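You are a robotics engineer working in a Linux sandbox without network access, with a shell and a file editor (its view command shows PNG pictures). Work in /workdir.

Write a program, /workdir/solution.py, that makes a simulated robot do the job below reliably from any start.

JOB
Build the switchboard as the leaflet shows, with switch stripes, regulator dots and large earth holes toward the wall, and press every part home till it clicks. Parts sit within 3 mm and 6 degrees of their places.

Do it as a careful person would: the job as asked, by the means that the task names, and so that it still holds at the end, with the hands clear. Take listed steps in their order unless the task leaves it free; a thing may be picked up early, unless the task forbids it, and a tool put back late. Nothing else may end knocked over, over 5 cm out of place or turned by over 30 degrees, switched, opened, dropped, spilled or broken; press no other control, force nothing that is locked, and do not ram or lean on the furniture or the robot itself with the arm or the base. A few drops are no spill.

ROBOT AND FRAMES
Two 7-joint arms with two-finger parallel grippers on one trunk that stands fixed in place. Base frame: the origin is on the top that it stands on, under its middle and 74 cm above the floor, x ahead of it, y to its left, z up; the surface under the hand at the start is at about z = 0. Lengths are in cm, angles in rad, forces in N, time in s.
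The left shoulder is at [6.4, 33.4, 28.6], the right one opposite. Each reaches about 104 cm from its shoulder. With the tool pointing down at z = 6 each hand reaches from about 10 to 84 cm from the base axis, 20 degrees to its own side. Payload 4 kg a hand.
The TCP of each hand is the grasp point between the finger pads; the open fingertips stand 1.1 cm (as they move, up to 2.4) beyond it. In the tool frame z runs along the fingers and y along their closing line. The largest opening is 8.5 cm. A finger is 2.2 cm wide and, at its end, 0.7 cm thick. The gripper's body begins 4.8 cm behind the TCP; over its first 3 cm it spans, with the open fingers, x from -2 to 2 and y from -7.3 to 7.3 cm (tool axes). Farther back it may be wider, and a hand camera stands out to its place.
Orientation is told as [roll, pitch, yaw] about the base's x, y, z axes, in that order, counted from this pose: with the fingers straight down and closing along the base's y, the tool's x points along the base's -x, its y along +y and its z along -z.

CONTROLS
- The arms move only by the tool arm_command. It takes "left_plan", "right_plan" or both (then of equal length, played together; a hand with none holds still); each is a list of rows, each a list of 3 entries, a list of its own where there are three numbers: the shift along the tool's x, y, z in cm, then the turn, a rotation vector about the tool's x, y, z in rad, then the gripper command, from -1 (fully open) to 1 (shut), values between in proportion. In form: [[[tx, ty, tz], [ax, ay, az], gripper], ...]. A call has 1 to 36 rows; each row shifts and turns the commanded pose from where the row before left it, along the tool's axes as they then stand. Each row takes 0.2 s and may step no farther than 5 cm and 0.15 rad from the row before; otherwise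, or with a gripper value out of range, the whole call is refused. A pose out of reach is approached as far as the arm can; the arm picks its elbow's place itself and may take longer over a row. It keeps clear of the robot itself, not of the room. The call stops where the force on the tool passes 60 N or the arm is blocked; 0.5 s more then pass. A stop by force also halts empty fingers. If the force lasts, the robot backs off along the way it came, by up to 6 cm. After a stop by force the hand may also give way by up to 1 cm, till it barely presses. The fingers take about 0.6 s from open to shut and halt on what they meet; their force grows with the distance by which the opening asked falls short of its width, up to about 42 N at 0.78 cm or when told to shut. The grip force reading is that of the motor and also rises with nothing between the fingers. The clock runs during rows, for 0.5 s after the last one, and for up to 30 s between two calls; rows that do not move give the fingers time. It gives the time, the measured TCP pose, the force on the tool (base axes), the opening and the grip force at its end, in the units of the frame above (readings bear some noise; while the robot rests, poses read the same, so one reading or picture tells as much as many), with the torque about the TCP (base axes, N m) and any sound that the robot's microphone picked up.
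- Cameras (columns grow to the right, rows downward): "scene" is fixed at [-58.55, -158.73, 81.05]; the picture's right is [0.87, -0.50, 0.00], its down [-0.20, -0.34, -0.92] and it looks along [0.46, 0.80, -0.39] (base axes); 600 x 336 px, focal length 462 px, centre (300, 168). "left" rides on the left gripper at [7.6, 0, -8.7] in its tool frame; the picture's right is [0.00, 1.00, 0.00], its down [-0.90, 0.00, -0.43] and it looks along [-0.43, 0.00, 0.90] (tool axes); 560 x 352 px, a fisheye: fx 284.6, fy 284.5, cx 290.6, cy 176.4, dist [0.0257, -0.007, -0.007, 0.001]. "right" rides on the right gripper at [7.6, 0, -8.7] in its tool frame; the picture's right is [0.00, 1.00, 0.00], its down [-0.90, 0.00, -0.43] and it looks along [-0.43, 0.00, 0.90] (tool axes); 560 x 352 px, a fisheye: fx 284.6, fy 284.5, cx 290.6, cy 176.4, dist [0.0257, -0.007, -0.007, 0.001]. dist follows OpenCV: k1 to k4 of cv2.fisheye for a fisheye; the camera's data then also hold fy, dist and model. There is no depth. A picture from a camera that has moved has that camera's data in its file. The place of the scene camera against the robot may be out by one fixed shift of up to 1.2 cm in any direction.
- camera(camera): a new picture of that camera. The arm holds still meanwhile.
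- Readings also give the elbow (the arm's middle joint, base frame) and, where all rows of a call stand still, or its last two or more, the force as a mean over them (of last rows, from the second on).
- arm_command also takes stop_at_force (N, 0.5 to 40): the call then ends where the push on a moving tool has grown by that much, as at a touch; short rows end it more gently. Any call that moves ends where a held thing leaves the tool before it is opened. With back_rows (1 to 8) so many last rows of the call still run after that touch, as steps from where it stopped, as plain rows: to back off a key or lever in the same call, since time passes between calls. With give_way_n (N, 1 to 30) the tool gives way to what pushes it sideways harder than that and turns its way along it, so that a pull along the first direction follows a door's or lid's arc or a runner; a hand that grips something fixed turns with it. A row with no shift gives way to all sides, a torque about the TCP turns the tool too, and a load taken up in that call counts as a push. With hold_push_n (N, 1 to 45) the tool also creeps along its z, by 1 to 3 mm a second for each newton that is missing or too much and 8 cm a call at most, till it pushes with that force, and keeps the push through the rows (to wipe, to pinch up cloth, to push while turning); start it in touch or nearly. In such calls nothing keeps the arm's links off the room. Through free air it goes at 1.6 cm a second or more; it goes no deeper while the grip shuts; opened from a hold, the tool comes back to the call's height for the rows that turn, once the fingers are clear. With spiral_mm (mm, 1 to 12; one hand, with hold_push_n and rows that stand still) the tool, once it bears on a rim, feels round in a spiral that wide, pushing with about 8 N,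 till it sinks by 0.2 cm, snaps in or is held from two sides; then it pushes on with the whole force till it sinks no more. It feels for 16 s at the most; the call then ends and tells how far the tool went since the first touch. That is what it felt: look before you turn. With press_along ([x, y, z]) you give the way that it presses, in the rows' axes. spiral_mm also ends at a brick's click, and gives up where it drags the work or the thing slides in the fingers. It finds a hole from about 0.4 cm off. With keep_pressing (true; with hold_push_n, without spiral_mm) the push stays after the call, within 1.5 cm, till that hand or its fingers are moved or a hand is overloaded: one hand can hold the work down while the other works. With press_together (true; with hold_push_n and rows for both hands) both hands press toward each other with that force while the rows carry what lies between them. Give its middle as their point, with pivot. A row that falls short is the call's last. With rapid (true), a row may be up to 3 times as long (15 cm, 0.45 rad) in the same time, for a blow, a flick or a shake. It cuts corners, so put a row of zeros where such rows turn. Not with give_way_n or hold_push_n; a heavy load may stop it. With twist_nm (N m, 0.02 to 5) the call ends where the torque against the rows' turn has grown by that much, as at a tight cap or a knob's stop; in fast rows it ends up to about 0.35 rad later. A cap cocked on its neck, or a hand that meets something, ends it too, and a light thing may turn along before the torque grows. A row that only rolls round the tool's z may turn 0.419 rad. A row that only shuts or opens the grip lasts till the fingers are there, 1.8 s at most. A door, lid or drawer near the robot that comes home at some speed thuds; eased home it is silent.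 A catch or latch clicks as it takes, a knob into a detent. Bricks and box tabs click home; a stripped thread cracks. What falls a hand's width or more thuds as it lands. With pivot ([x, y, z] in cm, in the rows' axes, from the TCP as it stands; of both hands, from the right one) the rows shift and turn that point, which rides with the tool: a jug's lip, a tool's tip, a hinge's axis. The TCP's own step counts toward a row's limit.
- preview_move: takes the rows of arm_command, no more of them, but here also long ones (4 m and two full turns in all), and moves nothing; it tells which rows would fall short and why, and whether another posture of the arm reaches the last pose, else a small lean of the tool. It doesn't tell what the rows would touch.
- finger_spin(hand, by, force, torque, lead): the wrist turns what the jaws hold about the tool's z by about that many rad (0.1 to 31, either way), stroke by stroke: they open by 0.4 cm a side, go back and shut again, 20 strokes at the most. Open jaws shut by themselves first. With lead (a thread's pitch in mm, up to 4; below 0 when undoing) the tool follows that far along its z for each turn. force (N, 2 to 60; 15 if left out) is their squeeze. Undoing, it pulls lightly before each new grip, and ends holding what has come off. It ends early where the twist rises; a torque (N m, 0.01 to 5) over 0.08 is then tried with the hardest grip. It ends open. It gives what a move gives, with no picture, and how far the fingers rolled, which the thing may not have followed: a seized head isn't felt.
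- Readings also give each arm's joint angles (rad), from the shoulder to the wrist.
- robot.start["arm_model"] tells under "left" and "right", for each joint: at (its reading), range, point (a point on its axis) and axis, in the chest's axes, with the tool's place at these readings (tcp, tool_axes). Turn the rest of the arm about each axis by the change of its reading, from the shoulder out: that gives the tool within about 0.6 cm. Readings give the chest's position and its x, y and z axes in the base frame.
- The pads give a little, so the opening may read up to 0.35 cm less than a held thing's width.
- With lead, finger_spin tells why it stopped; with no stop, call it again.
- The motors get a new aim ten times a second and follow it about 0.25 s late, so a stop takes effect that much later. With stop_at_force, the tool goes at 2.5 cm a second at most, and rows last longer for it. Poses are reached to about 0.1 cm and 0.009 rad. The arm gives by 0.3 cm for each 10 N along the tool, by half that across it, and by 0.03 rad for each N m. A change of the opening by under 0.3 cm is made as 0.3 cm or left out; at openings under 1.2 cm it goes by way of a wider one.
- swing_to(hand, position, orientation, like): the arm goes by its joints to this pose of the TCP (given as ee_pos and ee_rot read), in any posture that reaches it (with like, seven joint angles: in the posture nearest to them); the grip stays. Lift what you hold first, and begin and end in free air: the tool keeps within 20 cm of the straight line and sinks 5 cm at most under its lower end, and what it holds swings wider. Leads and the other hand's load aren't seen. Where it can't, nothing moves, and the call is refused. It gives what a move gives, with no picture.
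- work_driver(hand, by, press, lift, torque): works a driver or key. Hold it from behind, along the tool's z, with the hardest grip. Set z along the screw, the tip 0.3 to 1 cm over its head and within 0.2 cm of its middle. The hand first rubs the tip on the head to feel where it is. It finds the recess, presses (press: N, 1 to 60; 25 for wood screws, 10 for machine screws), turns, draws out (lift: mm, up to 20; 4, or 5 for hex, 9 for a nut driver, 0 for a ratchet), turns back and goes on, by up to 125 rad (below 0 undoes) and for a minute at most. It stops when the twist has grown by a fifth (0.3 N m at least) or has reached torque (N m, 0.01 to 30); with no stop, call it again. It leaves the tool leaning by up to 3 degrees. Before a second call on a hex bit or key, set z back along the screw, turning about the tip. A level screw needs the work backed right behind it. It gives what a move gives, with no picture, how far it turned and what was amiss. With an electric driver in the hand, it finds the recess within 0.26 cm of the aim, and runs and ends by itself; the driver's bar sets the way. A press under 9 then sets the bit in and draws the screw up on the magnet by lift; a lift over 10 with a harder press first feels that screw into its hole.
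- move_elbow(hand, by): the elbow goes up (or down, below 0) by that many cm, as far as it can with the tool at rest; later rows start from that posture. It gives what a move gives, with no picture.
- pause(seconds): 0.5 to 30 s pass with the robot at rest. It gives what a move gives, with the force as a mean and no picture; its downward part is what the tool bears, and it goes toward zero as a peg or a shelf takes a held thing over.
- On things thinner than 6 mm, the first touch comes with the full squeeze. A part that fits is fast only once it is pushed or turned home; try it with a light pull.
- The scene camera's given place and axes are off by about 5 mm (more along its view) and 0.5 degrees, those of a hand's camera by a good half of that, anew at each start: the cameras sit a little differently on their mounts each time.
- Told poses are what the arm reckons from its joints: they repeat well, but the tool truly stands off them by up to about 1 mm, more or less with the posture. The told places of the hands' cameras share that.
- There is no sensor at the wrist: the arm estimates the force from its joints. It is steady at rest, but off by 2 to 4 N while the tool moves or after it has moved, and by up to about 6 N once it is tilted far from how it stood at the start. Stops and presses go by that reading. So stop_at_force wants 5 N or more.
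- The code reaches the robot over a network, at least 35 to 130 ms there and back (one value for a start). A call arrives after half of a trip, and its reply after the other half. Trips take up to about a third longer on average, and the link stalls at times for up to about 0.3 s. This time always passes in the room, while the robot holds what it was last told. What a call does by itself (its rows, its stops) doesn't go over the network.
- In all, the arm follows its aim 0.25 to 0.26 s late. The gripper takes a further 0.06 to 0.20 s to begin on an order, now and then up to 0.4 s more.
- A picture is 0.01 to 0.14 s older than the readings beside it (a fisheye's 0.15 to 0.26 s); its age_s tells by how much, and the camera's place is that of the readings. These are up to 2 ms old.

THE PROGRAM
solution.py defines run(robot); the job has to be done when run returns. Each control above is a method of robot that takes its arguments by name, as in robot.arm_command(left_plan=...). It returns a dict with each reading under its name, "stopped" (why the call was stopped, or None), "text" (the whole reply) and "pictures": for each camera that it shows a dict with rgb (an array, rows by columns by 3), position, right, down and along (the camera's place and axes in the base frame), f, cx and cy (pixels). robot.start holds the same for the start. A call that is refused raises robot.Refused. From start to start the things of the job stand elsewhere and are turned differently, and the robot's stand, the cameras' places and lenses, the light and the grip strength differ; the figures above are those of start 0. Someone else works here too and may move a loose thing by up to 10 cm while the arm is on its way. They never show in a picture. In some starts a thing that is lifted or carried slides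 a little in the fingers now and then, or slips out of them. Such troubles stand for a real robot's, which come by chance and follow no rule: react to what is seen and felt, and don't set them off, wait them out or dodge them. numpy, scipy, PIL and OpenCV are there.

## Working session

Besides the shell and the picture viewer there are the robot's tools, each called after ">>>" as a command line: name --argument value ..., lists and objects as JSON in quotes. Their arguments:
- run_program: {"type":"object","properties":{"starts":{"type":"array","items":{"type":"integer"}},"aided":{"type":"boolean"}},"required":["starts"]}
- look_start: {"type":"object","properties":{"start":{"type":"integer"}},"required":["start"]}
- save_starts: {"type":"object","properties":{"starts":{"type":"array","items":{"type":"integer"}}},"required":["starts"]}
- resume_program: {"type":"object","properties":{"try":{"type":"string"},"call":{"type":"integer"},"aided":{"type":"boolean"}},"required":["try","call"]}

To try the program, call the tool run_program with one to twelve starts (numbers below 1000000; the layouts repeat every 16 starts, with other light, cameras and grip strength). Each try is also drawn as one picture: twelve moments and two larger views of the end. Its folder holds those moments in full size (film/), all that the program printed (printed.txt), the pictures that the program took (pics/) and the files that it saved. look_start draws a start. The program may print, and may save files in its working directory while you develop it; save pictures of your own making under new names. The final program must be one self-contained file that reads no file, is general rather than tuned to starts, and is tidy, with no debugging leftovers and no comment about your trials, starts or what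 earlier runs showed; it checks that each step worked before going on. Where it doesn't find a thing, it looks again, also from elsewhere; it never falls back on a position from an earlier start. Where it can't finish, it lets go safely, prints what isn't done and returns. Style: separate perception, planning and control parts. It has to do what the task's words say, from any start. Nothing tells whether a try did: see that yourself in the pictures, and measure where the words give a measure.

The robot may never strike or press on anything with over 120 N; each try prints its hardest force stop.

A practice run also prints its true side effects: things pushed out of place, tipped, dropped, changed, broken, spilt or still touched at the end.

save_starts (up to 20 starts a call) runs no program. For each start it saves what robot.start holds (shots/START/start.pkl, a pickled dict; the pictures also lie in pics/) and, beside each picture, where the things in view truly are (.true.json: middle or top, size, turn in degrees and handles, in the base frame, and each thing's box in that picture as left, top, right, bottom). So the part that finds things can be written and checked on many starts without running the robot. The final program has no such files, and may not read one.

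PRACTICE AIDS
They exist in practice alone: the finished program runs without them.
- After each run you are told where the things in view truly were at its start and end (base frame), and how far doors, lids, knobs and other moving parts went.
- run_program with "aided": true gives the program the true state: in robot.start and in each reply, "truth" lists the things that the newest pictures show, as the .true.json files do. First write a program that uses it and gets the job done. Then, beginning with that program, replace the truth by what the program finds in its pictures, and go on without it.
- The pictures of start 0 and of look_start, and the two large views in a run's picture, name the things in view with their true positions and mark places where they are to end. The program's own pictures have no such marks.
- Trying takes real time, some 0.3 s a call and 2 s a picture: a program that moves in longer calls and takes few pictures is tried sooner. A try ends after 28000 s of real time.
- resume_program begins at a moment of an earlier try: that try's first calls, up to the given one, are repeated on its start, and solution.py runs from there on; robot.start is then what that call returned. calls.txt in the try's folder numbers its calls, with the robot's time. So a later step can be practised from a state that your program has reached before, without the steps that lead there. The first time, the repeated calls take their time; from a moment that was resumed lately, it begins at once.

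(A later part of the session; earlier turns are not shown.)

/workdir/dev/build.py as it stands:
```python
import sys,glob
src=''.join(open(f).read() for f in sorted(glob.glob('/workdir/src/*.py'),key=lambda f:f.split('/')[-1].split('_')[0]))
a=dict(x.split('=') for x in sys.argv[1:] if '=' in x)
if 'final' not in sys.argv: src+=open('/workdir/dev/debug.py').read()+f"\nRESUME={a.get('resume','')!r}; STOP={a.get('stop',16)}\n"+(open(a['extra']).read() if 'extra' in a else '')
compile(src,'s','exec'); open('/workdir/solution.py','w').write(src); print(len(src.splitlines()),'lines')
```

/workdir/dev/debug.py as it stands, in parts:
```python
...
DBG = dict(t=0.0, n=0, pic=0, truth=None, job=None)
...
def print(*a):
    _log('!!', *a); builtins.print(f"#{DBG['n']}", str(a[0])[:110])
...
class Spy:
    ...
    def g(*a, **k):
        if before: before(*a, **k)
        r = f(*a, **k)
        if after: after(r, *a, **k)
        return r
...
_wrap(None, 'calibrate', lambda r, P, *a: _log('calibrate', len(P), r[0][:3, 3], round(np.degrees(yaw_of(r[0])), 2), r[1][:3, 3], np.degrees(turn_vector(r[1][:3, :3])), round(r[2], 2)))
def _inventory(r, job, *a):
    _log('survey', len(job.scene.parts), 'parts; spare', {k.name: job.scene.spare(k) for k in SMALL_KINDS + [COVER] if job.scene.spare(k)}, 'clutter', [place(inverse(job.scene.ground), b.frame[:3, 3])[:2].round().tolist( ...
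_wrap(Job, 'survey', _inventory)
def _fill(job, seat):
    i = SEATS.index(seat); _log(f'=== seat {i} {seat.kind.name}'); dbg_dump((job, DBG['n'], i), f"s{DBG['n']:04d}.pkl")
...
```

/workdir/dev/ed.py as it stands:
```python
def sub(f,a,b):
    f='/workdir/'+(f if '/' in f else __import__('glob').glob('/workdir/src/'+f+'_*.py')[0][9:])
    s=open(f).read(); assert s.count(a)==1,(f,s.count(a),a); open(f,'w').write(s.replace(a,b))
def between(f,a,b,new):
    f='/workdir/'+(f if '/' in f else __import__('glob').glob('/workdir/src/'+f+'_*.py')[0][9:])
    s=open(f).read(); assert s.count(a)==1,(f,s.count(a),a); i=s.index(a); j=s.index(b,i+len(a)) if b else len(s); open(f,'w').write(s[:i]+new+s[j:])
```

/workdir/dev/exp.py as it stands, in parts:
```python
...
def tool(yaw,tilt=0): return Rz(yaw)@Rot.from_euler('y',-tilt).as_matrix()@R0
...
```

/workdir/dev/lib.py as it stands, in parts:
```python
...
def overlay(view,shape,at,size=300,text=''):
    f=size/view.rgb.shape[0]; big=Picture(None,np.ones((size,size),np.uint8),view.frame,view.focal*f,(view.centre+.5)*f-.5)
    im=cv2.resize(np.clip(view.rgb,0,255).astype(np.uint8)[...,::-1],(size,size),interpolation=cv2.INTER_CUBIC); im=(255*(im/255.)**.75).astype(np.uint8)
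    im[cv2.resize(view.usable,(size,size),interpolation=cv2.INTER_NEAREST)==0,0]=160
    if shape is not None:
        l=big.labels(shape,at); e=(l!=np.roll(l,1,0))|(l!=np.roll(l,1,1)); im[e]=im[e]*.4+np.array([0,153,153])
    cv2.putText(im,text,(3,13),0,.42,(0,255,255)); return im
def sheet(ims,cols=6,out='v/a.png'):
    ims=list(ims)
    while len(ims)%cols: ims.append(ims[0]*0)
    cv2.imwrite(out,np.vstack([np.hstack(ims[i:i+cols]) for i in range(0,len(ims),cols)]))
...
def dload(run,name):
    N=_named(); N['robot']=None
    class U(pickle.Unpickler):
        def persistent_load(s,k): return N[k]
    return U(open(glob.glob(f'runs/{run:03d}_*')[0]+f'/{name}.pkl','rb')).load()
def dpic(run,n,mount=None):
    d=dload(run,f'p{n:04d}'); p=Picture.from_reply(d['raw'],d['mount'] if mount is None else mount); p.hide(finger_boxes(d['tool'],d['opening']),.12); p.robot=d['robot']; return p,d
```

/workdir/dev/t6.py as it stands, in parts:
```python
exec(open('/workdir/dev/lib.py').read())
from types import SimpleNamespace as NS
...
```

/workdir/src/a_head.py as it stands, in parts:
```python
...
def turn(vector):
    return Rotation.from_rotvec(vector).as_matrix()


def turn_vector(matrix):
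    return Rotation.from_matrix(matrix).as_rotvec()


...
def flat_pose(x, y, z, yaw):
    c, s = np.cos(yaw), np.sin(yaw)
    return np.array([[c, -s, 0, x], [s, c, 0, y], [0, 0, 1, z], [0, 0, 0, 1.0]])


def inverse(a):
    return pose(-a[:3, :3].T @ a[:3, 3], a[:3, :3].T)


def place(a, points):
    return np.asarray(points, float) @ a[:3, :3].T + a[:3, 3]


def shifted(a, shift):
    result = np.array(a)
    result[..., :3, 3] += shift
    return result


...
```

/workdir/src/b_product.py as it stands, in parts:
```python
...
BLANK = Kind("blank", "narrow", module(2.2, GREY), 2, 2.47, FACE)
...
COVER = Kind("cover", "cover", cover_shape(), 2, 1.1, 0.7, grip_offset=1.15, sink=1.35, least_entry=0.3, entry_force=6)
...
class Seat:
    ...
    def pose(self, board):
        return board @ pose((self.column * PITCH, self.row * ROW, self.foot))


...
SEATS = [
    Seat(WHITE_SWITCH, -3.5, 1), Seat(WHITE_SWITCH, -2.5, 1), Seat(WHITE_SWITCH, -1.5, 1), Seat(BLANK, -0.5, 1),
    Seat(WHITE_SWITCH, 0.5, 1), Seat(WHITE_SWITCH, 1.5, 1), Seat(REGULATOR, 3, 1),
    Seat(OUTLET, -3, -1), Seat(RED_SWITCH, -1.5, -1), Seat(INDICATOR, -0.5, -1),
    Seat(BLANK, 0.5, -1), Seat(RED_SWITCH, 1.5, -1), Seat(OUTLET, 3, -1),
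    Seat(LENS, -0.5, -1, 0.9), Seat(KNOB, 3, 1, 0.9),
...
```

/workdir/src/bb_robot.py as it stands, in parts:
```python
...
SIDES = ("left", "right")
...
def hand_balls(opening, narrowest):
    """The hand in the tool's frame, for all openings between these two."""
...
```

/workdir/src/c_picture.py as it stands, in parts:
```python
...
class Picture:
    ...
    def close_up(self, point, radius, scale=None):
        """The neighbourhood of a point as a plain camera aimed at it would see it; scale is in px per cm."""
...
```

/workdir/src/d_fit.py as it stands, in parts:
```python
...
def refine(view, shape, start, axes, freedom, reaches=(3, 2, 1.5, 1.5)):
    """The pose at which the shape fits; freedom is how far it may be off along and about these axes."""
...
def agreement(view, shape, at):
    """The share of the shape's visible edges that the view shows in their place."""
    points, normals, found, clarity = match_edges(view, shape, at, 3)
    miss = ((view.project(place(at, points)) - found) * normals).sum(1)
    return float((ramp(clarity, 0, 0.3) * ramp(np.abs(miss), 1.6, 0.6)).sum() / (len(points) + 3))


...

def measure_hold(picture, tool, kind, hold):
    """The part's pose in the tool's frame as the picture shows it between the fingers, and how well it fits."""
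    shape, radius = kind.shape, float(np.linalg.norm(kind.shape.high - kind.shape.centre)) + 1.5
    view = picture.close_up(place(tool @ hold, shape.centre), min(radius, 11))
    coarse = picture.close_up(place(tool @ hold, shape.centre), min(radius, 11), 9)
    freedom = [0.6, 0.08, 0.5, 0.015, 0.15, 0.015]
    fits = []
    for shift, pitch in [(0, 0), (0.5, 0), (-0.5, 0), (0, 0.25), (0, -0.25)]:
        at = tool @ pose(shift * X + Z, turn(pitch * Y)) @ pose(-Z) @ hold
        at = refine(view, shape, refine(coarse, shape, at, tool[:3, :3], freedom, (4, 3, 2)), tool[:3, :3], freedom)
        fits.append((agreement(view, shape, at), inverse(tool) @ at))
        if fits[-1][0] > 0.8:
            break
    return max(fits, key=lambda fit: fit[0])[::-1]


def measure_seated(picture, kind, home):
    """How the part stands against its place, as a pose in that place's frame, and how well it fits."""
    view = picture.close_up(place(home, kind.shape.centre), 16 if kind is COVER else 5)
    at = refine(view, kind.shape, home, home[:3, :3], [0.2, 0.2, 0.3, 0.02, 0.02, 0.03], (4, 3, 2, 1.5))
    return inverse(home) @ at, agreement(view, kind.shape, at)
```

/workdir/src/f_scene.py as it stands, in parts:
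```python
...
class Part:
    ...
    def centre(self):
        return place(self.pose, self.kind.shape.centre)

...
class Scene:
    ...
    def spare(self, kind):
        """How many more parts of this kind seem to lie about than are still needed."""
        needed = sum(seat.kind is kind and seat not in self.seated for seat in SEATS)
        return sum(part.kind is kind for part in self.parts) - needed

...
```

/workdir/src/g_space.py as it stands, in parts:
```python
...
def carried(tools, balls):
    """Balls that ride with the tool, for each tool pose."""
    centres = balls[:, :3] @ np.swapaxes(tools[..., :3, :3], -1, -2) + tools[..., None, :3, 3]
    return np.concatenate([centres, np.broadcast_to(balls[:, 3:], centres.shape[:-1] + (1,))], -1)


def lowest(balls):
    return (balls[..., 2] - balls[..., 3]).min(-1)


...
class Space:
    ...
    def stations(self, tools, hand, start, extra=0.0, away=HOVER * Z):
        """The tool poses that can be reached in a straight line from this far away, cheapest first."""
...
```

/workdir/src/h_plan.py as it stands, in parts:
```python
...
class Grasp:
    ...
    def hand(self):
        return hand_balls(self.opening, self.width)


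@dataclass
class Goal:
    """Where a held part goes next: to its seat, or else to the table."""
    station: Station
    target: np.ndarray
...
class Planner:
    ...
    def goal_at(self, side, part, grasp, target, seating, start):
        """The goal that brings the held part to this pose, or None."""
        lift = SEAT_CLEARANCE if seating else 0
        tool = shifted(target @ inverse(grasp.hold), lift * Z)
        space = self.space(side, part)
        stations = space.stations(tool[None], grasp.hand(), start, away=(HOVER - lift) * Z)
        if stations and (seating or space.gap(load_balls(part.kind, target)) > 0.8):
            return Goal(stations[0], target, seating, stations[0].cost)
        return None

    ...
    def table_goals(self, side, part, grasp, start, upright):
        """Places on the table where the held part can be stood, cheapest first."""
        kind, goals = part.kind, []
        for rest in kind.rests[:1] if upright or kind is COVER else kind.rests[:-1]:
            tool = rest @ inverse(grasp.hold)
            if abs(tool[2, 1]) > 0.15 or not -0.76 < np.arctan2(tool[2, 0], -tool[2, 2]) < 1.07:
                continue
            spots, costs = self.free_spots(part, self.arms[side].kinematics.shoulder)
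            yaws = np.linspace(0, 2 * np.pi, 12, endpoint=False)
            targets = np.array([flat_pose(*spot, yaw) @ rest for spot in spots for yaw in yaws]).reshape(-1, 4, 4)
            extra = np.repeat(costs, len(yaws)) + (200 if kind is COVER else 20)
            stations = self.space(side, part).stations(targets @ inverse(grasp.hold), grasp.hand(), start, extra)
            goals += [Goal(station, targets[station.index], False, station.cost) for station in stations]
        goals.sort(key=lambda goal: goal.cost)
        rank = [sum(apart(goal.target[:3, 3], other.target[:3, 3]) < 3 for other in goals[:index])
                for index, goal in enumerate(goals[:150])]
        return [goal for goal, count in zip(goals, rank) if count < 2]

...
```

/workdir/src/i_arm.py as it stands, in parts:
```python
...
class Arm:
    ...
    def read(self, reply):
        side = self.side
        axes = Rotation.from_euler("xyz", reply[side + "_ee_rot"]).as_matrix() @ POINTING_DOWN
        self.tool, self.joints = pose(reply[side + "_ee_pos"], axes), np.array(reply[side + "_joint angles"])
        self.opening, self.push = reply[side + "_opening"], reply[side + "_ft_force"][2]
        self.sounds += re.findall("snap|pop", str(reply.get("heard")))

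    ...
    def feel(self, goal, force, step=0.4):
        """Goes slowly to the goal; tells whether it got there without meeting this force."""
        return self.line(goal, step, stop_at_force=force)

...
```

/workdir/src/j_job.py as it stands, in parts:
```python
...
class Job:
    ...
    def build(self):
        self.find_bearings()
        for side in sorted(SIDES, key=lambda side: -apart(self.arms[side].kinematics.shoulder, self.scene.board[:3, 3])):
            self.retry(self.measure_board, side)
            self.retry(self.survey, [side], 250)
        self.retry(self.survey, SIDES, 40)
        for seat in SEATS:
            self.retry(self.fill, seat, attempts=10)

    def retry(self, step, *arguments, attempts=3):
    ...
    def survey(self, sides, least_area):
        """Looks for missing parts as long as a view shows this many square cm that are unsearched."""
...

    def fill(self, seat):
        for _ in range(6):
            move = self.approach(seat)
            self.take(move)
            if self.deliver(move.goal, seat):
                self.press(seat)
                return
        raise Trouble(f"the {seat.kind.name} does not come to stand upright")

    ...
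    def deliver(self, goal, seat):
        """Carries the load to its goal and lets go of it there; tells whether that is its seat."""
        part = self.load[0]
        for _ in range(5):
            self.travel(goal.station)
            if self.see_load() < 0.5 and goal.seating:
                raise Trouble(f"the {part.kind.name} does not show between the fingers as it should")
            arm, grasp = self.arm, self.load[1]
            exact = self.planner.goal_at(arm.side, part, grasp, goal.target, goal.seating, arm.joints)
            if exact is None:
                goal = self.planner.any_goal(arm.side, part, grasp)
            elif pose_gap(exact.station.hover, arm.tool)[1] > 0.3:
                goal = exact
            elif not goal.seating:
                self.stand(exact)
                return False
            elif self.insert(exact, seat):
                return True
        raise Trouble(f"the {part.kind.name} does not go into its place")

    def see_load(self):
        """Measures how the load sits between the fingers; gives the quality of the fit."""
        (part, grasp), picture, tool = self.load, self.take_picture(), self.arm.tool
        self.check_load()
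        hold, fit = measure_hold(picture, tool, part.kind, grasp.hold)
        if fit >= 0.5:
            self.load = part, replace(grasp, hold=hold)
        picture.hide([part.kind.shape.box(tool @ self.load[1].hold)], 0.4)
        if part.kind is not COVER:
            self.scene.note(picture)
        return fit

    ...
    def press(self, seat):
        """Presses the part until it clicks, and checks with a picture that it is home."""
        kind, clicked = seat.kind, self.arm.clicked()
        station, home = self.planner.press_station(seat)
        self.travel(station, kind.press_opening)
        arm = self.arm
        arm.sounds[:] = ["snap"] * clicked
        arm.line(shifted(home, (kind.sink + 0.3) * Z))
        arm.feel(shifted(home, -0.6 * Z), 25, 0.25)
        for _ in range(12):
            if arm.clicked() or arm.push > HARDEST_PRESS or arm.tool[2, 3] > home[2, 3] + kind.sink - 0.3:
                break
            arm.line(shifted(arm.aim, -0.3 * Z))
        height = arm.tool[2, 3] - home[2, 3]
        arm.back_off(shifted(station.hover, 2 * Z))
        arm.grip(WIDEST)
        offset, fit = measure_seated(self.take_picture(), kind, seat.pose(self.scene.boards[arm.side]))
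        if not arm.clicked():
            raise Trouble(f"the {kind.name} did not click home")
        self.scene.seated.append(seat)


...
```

```bash
cd /workdir; ls -la --time-style=full-iso runs/015_start*/log.txt runs/015_start*/p0004.pkl; cut -c1-190 runs/015_start0/log.txt | grep -v "  push"
```

```text
-rw-r--r-- 1 agent agent   4233 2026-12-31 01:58:24.122589940 +0000 runs/015_start0/log.txt
-rw-r--r-- 1 agent agent 598046 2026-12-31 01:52:50.715902652 +0000 runs/015_start0/p0004.pkl
-rw-r--r-- 1 agent agent   5751 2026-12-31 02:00:37.977547941 +0000 runs/015_start1/log.txt
-rw-r--r-- 1 agent agent 598038 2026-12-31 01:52:51.432097440 +0000 runs/015_start1/p0004.pkl
  46.7 #29 calibrate 8 [ 30.07 -14.95   5.2 ] -89.96 [ 0.01 -0.03  0.39] [-0.08  0.12  0.06] 0.99
  56.3 #32   view l [-50.  -0.  36.] 14
  66.8 #35   view l [25.  0. 36.] 16
  66.8 #35 survey 16 parts; spare {} clutter [[-54.0, 36.0]]
 121.6 #66 calibrate 8 [ 29.94 -14.98   5.2 ] -90.55 [0.23 0.16 0.38] [-0.06 -0.04 -0.03] 0.99
 121.6 #66 survey 16 parts; spare {} clutter [[-51.0, 36.0]]
 121.6 #66 survey 16 parts; spare {} clutter [[-51.0, 36.0]]
 121.6 #66 === seat 0 white switch
 143.2 #74 take l white switch at [34.7  18.64  1.09] up 0.07 tilt -28 w 4.5/5.8 cost 43 doubt 6.6 -> [37.29 14.34] 58 | true white switc d=[-0.1  -0.04  0.01] yaw -150.0 tilt 86
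 159.3 #80   hold fit 0.79 d [-0.01  0.08  0.01] rot [-0.2 -0.2  0.3] | true white switc d=[-0.05 -0.01  0.01] yaw -90.0 tilt 0
 164.6 #82   feel 6 STOP left [ 0.01 -0.06  0.21] push 2.0
 173.4 #89 take l white switch at [37.31 14.33  1.69] up 1.00 tilt 0 w 4.5/5.8 cost 4 doubt 14.0 -> seat 0 | true white switc d=[-0.11 -0.13  0.01] yaw -90.0 tilt 0
 182.3 #95   hold fit 0.78 d [-0.01  0.09  0.01] rot [-0.2 -2.5  0.1] | true white switc d=[-0.1  -0.13 -0.1 ] yaw -90.0 tilt 0
 186.9 #98   feel 20.0 ok left [ 0.03 -0.01  0.31] push 4.9
 195.6 #105   feel 25 ok left [0.14 0.04 0.98] push 19.7
 196.4 #106   ~ arm_command {'heard': 'snap'}
 200.1 #110   seated fit 0.74 off [-0.06  0.06  0.06] rot [0.1 0.1 0.1] | true white switc d=[-0.02 -0.01  0.01] yaw -90.0 tilt 0
 200.1 #110 === seat 1 white switch
 213.2 #115 take l white switch at [17.91  4.22  1.09] up 0.07 tilt -28 w 4.5/5.8 cost 58 doubt 11.7 -> [37.26 16.33] 58 | true white switc d=[-0.01 -0.02  0.01] yaw 98.0 tilt 86
 230.6 #121   hold fit 0.81 d [ 0.08  0.07 -0.03] rot [-0.  -0.1  0.1] | true white switc d=[-0.1  -0.04 -0.05] yaw -90.0 tilt 0
 235.3 #123   feel 6 ok left [ 0.02 -0.06  0.2 ] push 6.3
 245.1 #131 take l white switch at [37.27 16.33  1.68] up 1.00 tilt 0 w 4.5/5.8 cost 6 doubt 17.5 -> seat 0 | true white switc d=[-0.07 -0.13  0.02] yaw -90.0 tilt 0
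 254.6 #137   hold fit 0.83 d [-0.03  0.08 -0.  ] rot [-0.2 -2.   0.1] | true white switc d=[-0.1  -0.09 -0.07] yaw -90.0 tilt 0
 259.0 #140   feel 20.0 ok left [0.05 0.01 0.38] push 6.2
 267.9 #147   feel 25 ok left [0.12 0.07 1.04] push 20.7
 270.3 #150   ~ arm_command {'heard': 'snap'}
 274.0 #154   seated fit 0.76 off [ 0.08  0.06 -0.04] rot [ 0.1 -0.5  0.3] | true white switc d=[-0.02 -0.01  0.01] yaw -90.0 tilt 1
 274.0 #154 === seat 2 white switch
 285.4 #159 take l white switch at [12.16 -8.81  1.1 ] up 0.07 tilt -28 w 4.5/5.8 cost 76 doubt 9.5 -> [37.26 16.33] 58 | true white switc d=[-0.06 -0.09  0.  ] yaw 168.0 tilt 86
 300.3 #166   hold fit 0.85 d [0.02 0.07 0.06] rot [ 0.3  0.3 -0.1] | true white switc d=[-0.04 -0.08 -0.01] yaw -90.0 tilt 0
 305.4 #168   feel 6 STOP left [ 0.05 -0.01  0.14] push 2.0
 314.3 #175 take l white switch at [37.29 16.34  1.69] up 1.00 tilt 0 w 4.5/5.8 cost 7 doubt 16.3 -> seat 0 | true white switc d=[-0.09 -0.14  0.01] yaw -90.0 tilt 0
 322.1 #179   ~ swing_to {'stopped': 'stopped (left hand): the held thing left the tool; the commanded pose is now the measured one', 'heard': 'thud', 'stopped (left hand)': 'the held thing 
 322.1 #179 !! Trying again, since the white switch slipped out of the fingers.
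 322.9 #180 === seat 2 white switch
 330.9 #185 take l white switch at [24.94 14.32  1.09] up 0.07 tilt 10 w 4.5/5.8 cost 86 doubt 14.2 -> [35.29 12.61] 10 | true white switc d=[-0.04 -0.02  0.01] yaw -51.0 tilt 86
 340.1 #191   hold fit 0.75 d [ 0.2   0.   -0.14] rot [-0.3 -0.7  0.5] | true white switc d=[-0.03 -0.09 -0.19] yaw -93.0 tilt 86
 340.1 #191 !! Trying again, since there is no room to set the white switch down.
 341.5 #192 !! Stopped, since there is no room to set the white switch down.
 342.3 #193 !! Stopped, since there is no room to set the white switch down.
 342.3 #193 !! Not fitted: white switch, blank, white switch, white switch, regulator, outlet, red switch, indicator, blank, red switch, outlet, lens, regulator grip, cover
 342.3 #193 cpu 26
```

```bash
cd /workdir; cut -c1-170 runs/015_start1/log.txt | grep -v "  push" | tail -42
python - <<'EOF'
exec(open('dev/ed.py').read())
sub('dev/lib.py',"""    return U(open(glob.glob(f'runs/{run:03d}_*')[0]+f'/{name}.pkl','rb')).load()""","""    return U(open(rdir(run)+f'/{name}.pkl','rb')).load()
def rdir(run): return glob.glob(f'runs/{run:03d}_*')[0] if isinstance(run,int) else f'runs/{run[0]:03d}_start{run[1]}'""")
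EOF
cat > /tmp/t.py <<'EOF'
exec(open('/workdir/dev/lib.py').read())
for run,n in (((15,0),'t0191'),((15,1),'t0269')):
    job=dload(run,n); part,g=job.load
    for r in part.kind.rests: print(lowest(carried(r@inverse(g.hold),g.hand())).round(2),end=' ')
    print([(p.kind.name,p.centre.round(1).tolist()) for p in job.scene.parts])
EOF
python /tmp/t.py
```

```text
 205.5 #107   ~ arm_command {'heard': 'snap'}
 209.1 #111   seated fit 0.66 off [-0.03  0.03  0.04] rot [0.1 0.2 0.1] | true white switc d=[0.01 0.05 0.01] yaw -45.0 tilt 0
 209.1 #111 === seat 1 white switch
 219.3 #117 take r white switch at [ 13.27 -18.94   1.06] up 0.07 tilt -28 w 4.5/5.8 cost 91 doubt 13.7 -> [ 52.8  -55.79] 58 | true white switc d=[-0.07 -0.06  0.04] yaw
 234.5 #124   hold fit 0.92 d [-0.01  0.05 -0.1 ] rot [ 0.   0.2 -0.1] | true white switc d=[-0.07  0.06 -0.08] yaw -120.0 tilt 0
 239.9 #126   feel 6 STOP left [0.06 0.02 0.23] push 2.5
 248.6 #133 take r white switch at [ 52.83 -55.66   1.68] up 1.00 tilt 0 w 4.5/5.8 cost 8 doubt 18.4 -> seat 0 | true white switc d=[-0.03 -0.04  0.02] yaw -120.0 tilt 0
 259.2 #139   hold fit 0.80 d [ 0.04 -0.   -0.05] rot [-0.2 -2.2  0.2] | true white switc d=[ 0.04 -0.02 -0.04] yaw -45.0 tilt 0
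 264.0 #142   feel 20.0 ok left [0.04 0.01 0.27] push 6.4
 273.0 #149   feel 25 ok left [0.07 0.15 0.93] push 19.8
 273.7 #150   ~ arm_command {'heard': 'snap'}
 277.3 #154   seated fit 0.72 off [0.05 0.05 0.04] rot [ 0.2 -0.   0.7] | true white switc d=[-0.02  0.08  0.01] yaw -45.0 tilt 0
 277.3 #154 === seat 2 white switch
 289.6 #159 take r white switch at [21.41 -6.28  1.1 ] up 0.07 tilt -28 w 4.5/5.8 cost 94 doubt 11.2 -> [ 48.44 -62.79] 58 | true white switc d=[-0.11 -0.02  0.  ] yaw 18
 304.8 #166   hold fit 0.88 d [-0.09  0.01  0.02] rot [0.1 1.6 0. ] | true white switc d=[-0.02  0.1   0.1 ] yaw -180.0 tilt 2
 309.7 #168   feel 6 ok left [0.08 0.02 0.02] push 6.5
 314.2 #171 REFUSED swing_to it found no way there; nothing moved [-0.61  0.69 -0.    1.53  0.    0.92  0.61]
 321.6 #176 take r white switch at [ 48.6  -62.68   1.68] up 1.00 tilt 0 w 4.5/5.8 cost 8 doubt 16.5 -> seat 0 | true white switc d=[-0.1  -0.02  0.02] yaw -180.0 tilt 0
 332.6 #182   hold fit 0.83 d [-0.04 -0.01  0.09] rot [-0.1 -1.6 -0. ] | true white switc d=[ 0.05  0.05 -0.08] yaw -45.0 tilt 0
 337.2 #185   feel 20.0 ok left [0.03 0.01 0.37] push 9.4
 346.3 #192   feel 25 STOP left [-0.03  0.06  1.04] push 1.1
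 350.9 #198   ~ arm_command {'heard': 'snap'}
 354.5 #202   seated fit 0.72 off [0.05 0.04 0.02] rot [ 0.2 -0.2  0.6] | true white switc d=[-0.04  0.01  0.01] yaw -45.0 tilt 0
 354.5 #202 === seat 3 blank
 363.4 #206   lose blank [24.19  4.66  1.06]
 391.6 #218 take l blank at [ 22.82 -24.93   1.07] up 0.07 tilt 45 w 4.5/5.8 cost 88 doubt 6.3 -> [25.51  1.26] -41 | true grey blank  d=[-0.12  0.03  0.03] yaw -11.0 til
 405.6 #225   hold fit 0.69 d [ 0.41 -0.11 -0.75] rot [-0.1  0.9 -0.1] | true grey blank  d=[-0.81 -0.06 -0.16] yaw 0.0 tilt 0
 410.8 #227   feel 6 STOP left [-0.04 -0.04  0.35] push 4.3
 417.9 #233 take l blank at [24.55  1.07  1.38] up 1.00 tilt 0 w 4.5/5.8 cost 7 doubt 9.8 -> seat 0 | true grey blank  d=[0.05 0.03 0.12] yaw 0.0 tilt 0
 429.2 #240   hold fit 0.80 d [-0.03  0.07  0.12] rot [-0.1 -1.9  0. ] | true grey blank  d=[ 0.12 -0.05  0.19] yaw -45.0 tilt 0
 433.7 #243   feel 20.0 ok left [-0.05  0.06  0.37] push 6.4
 442.3 #250   feel 25 ok left [ 0.03 -0.05  1.06] push 15.9
 444.6 #253   ~ arm_command {'heard': 'snap'}
 448.4 #257   seated fit 0.59 off [-0.22 -0.05 -0.25] rot [-0.2  2.6 -0.8] | true grey blank  d=[0.05 0.03 0.05] yaw -45.0 tilt 0
 448.4 #257 === seat 4 white switch
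 457.2 #262 take l white switch at [  4.66 -21.51   1.08] up 0.07 tilt -35 w 3.4/4.7 cost 111 doubt 9.5 -> [ 13.73 -21.76] -35 | true white switc d=[0.14 0.01 0.02] yaw 1
 467.3 #269   hold fit 0.84 d [ 0.07  0.02 -0.16] rot [-0.2 -0.   0.1] | true white switc d=[ 0.12 -0.03 -0.05] yaw 148.0 tilt 86
 467.3 #269 !! Trying again, since there is no room to set the white switch down.
 468.4 #270 !! Stopped, since there is no room to set the white switch down.
 469.2 #271 !! Stopped, since there is no room to set the white switch down.
 469.2 #271 !! Not fitted: white switch, white switch, regulator, outlet, red switch, indicator, blank, red switch, outlet, lens, regulator grip, cover
 469.2 #271 cpu 34
-5.8 -35.53 0.05 -5.45 -5.4 -8.24 [('cover', [36.7, -49.6, 1.9]), ('regulator grip', [32.2, 3.7, 0.8]), ('blank', [12.9, -19.7, 1.1]), ('white switch', [0.3, -8.8, 1.1]), ('outlet', [16.7, -42.5, 1.5]), ('blank', [10.6, 11.1, 1.0]), ('lens', [15.8, 32.4, 0.7]), ('red switch', [36.8, 29.9, 1.1]), ('red switch', [11.3, 25.0, 1.1]), ('indicator', [49.4, 23.9, 1.1]), ('regulator', [22.4, -61.6, 1.9]), ('outlet', [14.9, -56.9, 1.5])]
-5.33 -30.04 0.14 0.09 -20.06 -7.01 [('cover', [63.1, -41.3, 1.7]), ('red switch', [13.1, -8.7, 1.1]), ('lens', [31.3, 8.3, 0.7]), ('regulator grip', [36.2, 5.9, 0.8]), ('outlet', [53.4, -11.5, 1.4]), ('regulator', [44.3, -46.3, 1.9]), ('outlet', [36.0, -37.3, 1.4]), ('red switch', [10.6, 18.1, 1.1]), ('white switch', [7.7, 9.2, 1.1]), ('indicator', [26.4, 21.5, 1.1]), ('blank', [20.2, 12.5, 1.0])]
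```

```bash
cd /workdir; cat > /tmp/t.py <<'EOF'
exec(open('/workdir/dev/lib.py').read())
ims=[]
for n in (225,240):
    p,d=dpic((15,1),n); part,g=d['load']; tool=d['tool']; k=part.kind
    h,fit=measure_hold(p,tool,k,g.hold)
    v=p.close_up(place(tool@g.hold,k.shape.centre),4.0)
    ims+=[overlay(v,None,None,400),overlay(v,k.shape,tool@g.hold,400,f'nominal {agreement(v,k.shape,tool@g.hold):.2f}'),overlay(v,k.shape,tool@h,400,f'fit {fit:.2f}')]
p,d=dpic((15,1),257); home=SEATS[3].pose(d['boards']['left']); v=p.close_up(place(home,BLANK.shape.centre),5); o,f=measure_seated(p,BLANK,home)
ims+=[overlay(v,None,None,400),overlay(v,BLANK.shape,home,400),overlay(v,BLANK.shape,home@o,400)]
sheet(ims,3)
EOF
python /tmp/t.py
```

```text
(no output)
```

View /workdir/v/a.png

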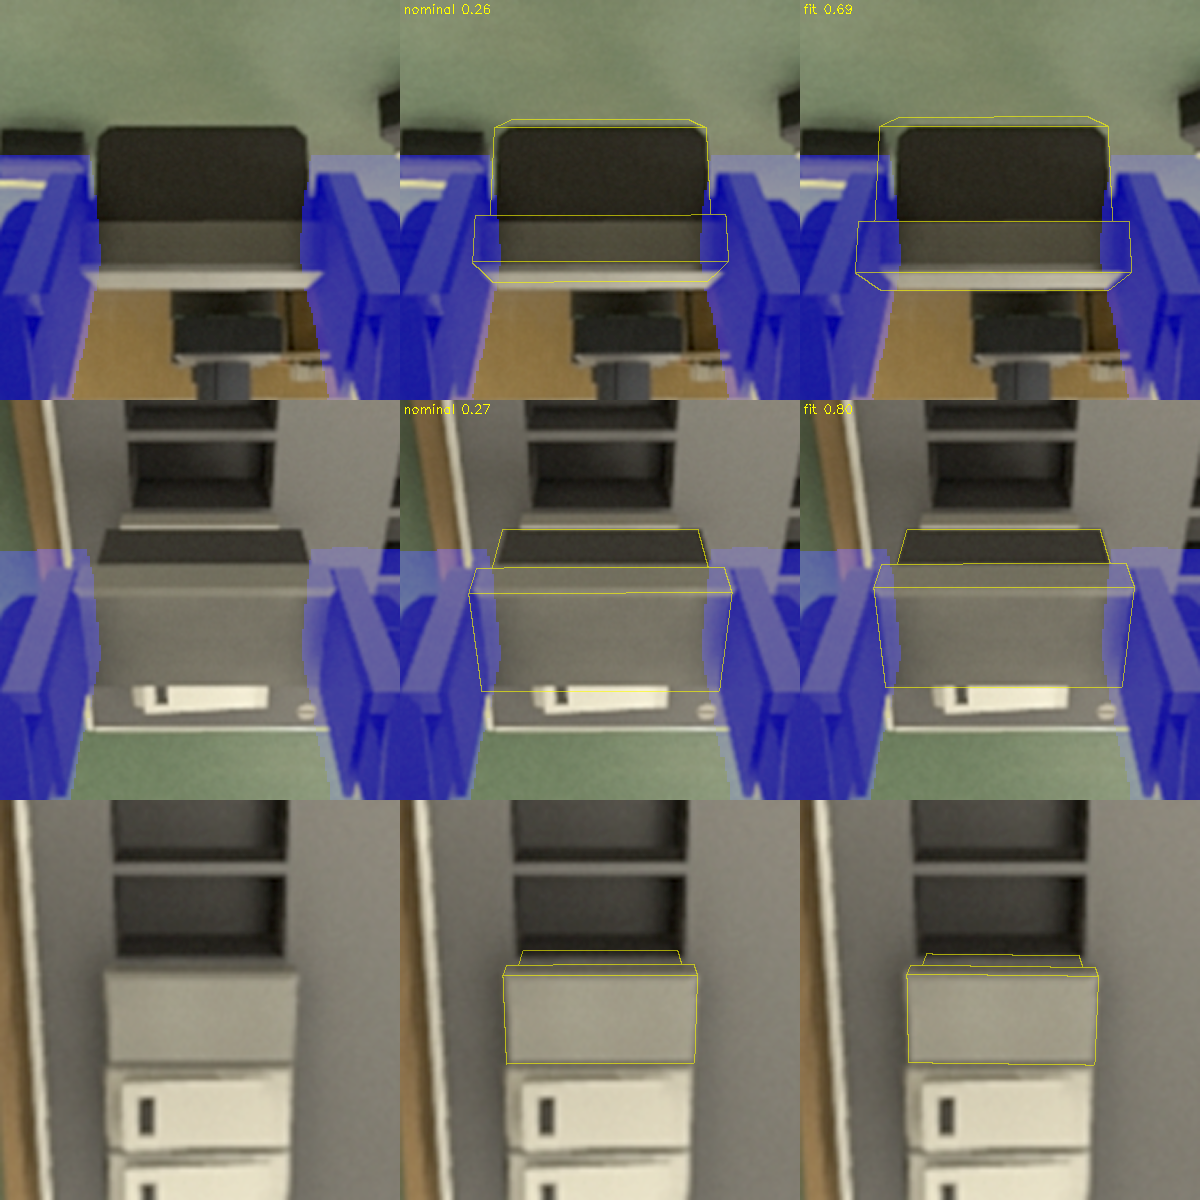

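```bash
cd /workdir; python - <<'EOF'
exec(open('dev/ed.py').read())
between('d','def measure_hold(','def measure_seated','''def measure_hold(picture, tool, kind, hold):
    """The part's pose in the tool's frame as the picture shows it between the fingers, and how well it fits."""
    shape, centre = kind.shape, place(tool @ hold, kind.shape.centre)
    if kind is not COVER:
        picture = replace(picture, usable=np.ones_like(picture.usable))
    radius = min(float(np.linalg.norm(shape.high - shape.centre)) + 1.8, 11)
    view, coarse = picture.close_up(centre, radius), picture.close_up(centre, radius, 9)
    freedom = [0.25, 0.05, 0.08, 0.01, 0.06, 0.01]
    fits = []
    for shift, pitch in [(0, 0), (0.25, 0), (-0.25, 0), (0.7, 0), (-0.7, 0), (0, 0.25), (0, -0.25), (0, 0.5), (0, -0.5)]:
        at = tool @ pose(shift * X + Z, turn(pitch * Y)) @ pose(-Z) @ hold
        at = refine(view, shape, refine(coarse, shape, at, tool[:3, :3], freedom, (4, 3, 2)), tool[:3, :3], freedom)
        fit = agreement(view, shape, at)
        fits.append((fit - 0.15 * np.linalg.norm(place(at, shape.centre) - centre), inverse(tool) @ at, fit))
    return max(fits, key=lambda fit: fit[0])[1:]


''')
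sub('h','''        return hand_balls(self.opening, self.width)
''','''        return hand_balls(self.opening, self.width)

    def tool_for(self, target):
        """The tool's pose with the part at this target, or a little higher to keep the fingers off the table."""
        tool = target @ inverse(self.hold)
        return shifted(tool, np.clip(0.22 - lowest(carried(tool, self.hand())), 0, 0.6) * Z)
''')
sub('h','shifted(target @ inverse(grasp.hold), lift * Z)','shifted(grasp.tool_for(target), lift * Z)')
sub('h','tool = rest @ inverse(grasp.hold)','tool = grasp.tool_for(rest)')
sub('h','''            targets = np.array([flat_pose(*spot, yaw) @ rest for spot in spots for yaw in yaws]).reshape(-1, 4, 4)
''','''            places = np.array([flat_pose(*spot, yaw) for spot in spots for yaw in yaws]).reshape(-1, 4, 4)
''')
sub('h','stations(targets @ inverse(grasp.hold), grasp.hand(), start, extra)','stations(places @ tool, grasp.hand(), start, extra)')
sub('h','Goal(station, targets[station.index], False','Goal(station, places[station.index] @ rest, False')
sub('j','''    def fill(self, seat):
        for _ in range(6):
''','''    def fill(self, seat):
        for _ in range(6):
            self.survey(SIDES, 10)
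''')
sub('j','''        self.retry(self.survey, SIDES, 40)
''','')
sub('j','arm.feel(shifted(home, -0.6 * Z), 25, 0.25)','arm.feel(shifted(home, -1.1 * Z), 28, 0.3)')
sub('dev/debug.py',"def _inventory(r, job, *a):\n","def _inventory(r, job, *a):\n    if DBG.get('inv') == DBG['pic'] or (a[1] == 10 and not any(job.scene.spare(s.kind) for s in SEATS)): return\n    DBG['inv'] = DBG['pic']\n")
EOF
cat > dev/holds.py <<'EOF'
exec(open('/workdir/dev/lib.py').read())
import re
def held_pics(dirs):
    for dn in dirs:
        r=re.match(r'runs/(\d+)_start(\d+)',dn); run=(int(r[1]),int(r[2]))
        for m in re.finditer(r'#(\d+) +hold fit',open(dn+'/log.txt').read()): yield run,int(m[1])
if __name__=='__main__':
  for run,n in held_pics(sorted(sum([glob.glob(f'runs/{a}*') for a in sys.argv[1:]],[]))):
    p,d=dpic(run,n); part,g=d['load']; tool=d['tool']; k=part.kind; c=k.shape.centre
    t0=time.time(); h,fit=measure_hold(p,tool,k,g.hold); t=min(d['truth'],key=lambda t:np.linalg.norm(t['centre']-place(tool@g.hold,c)))
    tr=place(inverse(tool),t['centre'])
    print(run,n,k.name[:8],f'{fit:.2f}','true-nom',tr-place(g.hold,c),'true-fit',tr-place(h,c),np.degrees(turn_vector(h[:3,:3]@g.hold[:3,:3].T)).round(1),t['tilt'],round(time.time()-t0,1))
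EOF
python dev/holds.py 015
```

```text
(15, 0) 80 white sw 0.69 true-nom [-0.01  0.03 -0.  ] true-fit [ 0.04 -0.04 -0.05] [-0.1 -0.3  0.2] 0 0.1
(15, 0) 95 white sw 0.72 true-nom [-0.14 -0.01  0.11] true-fit [-0.02 -0.1  -0.05] [0.1 1.1 0. ] 0 0.1
(15, 0) 121 white sw 0.68 true-nom [ 0.01 -0.02 -0.03] true-fit [-0.01 -0.09 -0.07] [ 0.1 -0.3  0.1] 0 0.1
(15, 0) 137 white sw 0.70 true-nom [-0.12 -0.02  0.06] true-fit [ 0.03 -0.11 -0.1 ] [ 0.2  1.7 -0. ] 0 0.1
(15, 0) 166 white sw 0.78 true-nom [-0.03  0.03 -0.  ] true-fit [-0.06 -0.04 -0.05] [0.2 0.3 0. ] 0 0.1
(15, 0) 191 white sw 0.61 true-nom [ 0.08 -0.03  0.04] true-fit [-0.06 -0.03  0.09] [-0.3 -0.7  0.3] 86 0.1
(15, 1) 81 white sw 0.87 true-nom [ 0.13 -0.08 -0.08] true-fit [ 0.13 -0.09 -0.07] [-0.   0.3  0.1] 1 0.1
(15, 1) 96 white sw 0.64 true-nom [-0.02 -0.02  0.08] true-fit [ 0.04 -0.02 -0.05] [-0.1  1.7  0. ] 0 0.1
(15, 1) 124 white sw 0.82 true-nom [-0.07 -0.05 -0.04] true-fit [ 0.03 -0.09 -0.06] [ 0.1 -0.2  0.1] 0 0.1
(15, 1) 139 white sw 0.66 true-nom [-0.    0.01 -0.01] true-fit [ 0.03  0.01 -0.08] [-0.   1.4  0. ] 0 0.1
(15, 1) 166 white sw 0.84 true-nom [-0.01 -0.09 -0.04] true-fit [ 0.06 -0.1  -0.05] [ 0.1  1.7 -0. ] 2 0.1
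(15, 1) 182 white sw 0.68 true-nom [-0.04  0.06  0.16] true-fit [ 0.1   0.07 -0.08] [ 0.1  2.3 -0.1] 0 0.1
(15, 1) 225 blank 0.62 true-nom [-0.11 -0.05 -0.1 ] true-fit [ 0.01 -0.09 -0.02] [-0.1 -0.6  0.1] 0 0.1
(15, 1) 240 blank 0.63 true-nom [ 0.09  0.02 -0.07] true-fit [ 0.12 -0.05 -0.2 ] [ 0.  -2.   0.1] 0 0.1
(15, 1) 269 white sw 0.69 true-nom [ 0.13  0.14 -0.14] true-fit [ 0.11  0.1  -0.07] [-0.2 -0.3  0. ] 86 0.1
```

```bash
cd /workdir; sed -i 's/if self.see_load() < 0.5 and/if self.see_load() < 0.4 and/; s/        if fit >= 0.5:/        if fit >= 0.4:/' src/j_job.py; python dev/build.py
```

```text
2257 lines
```

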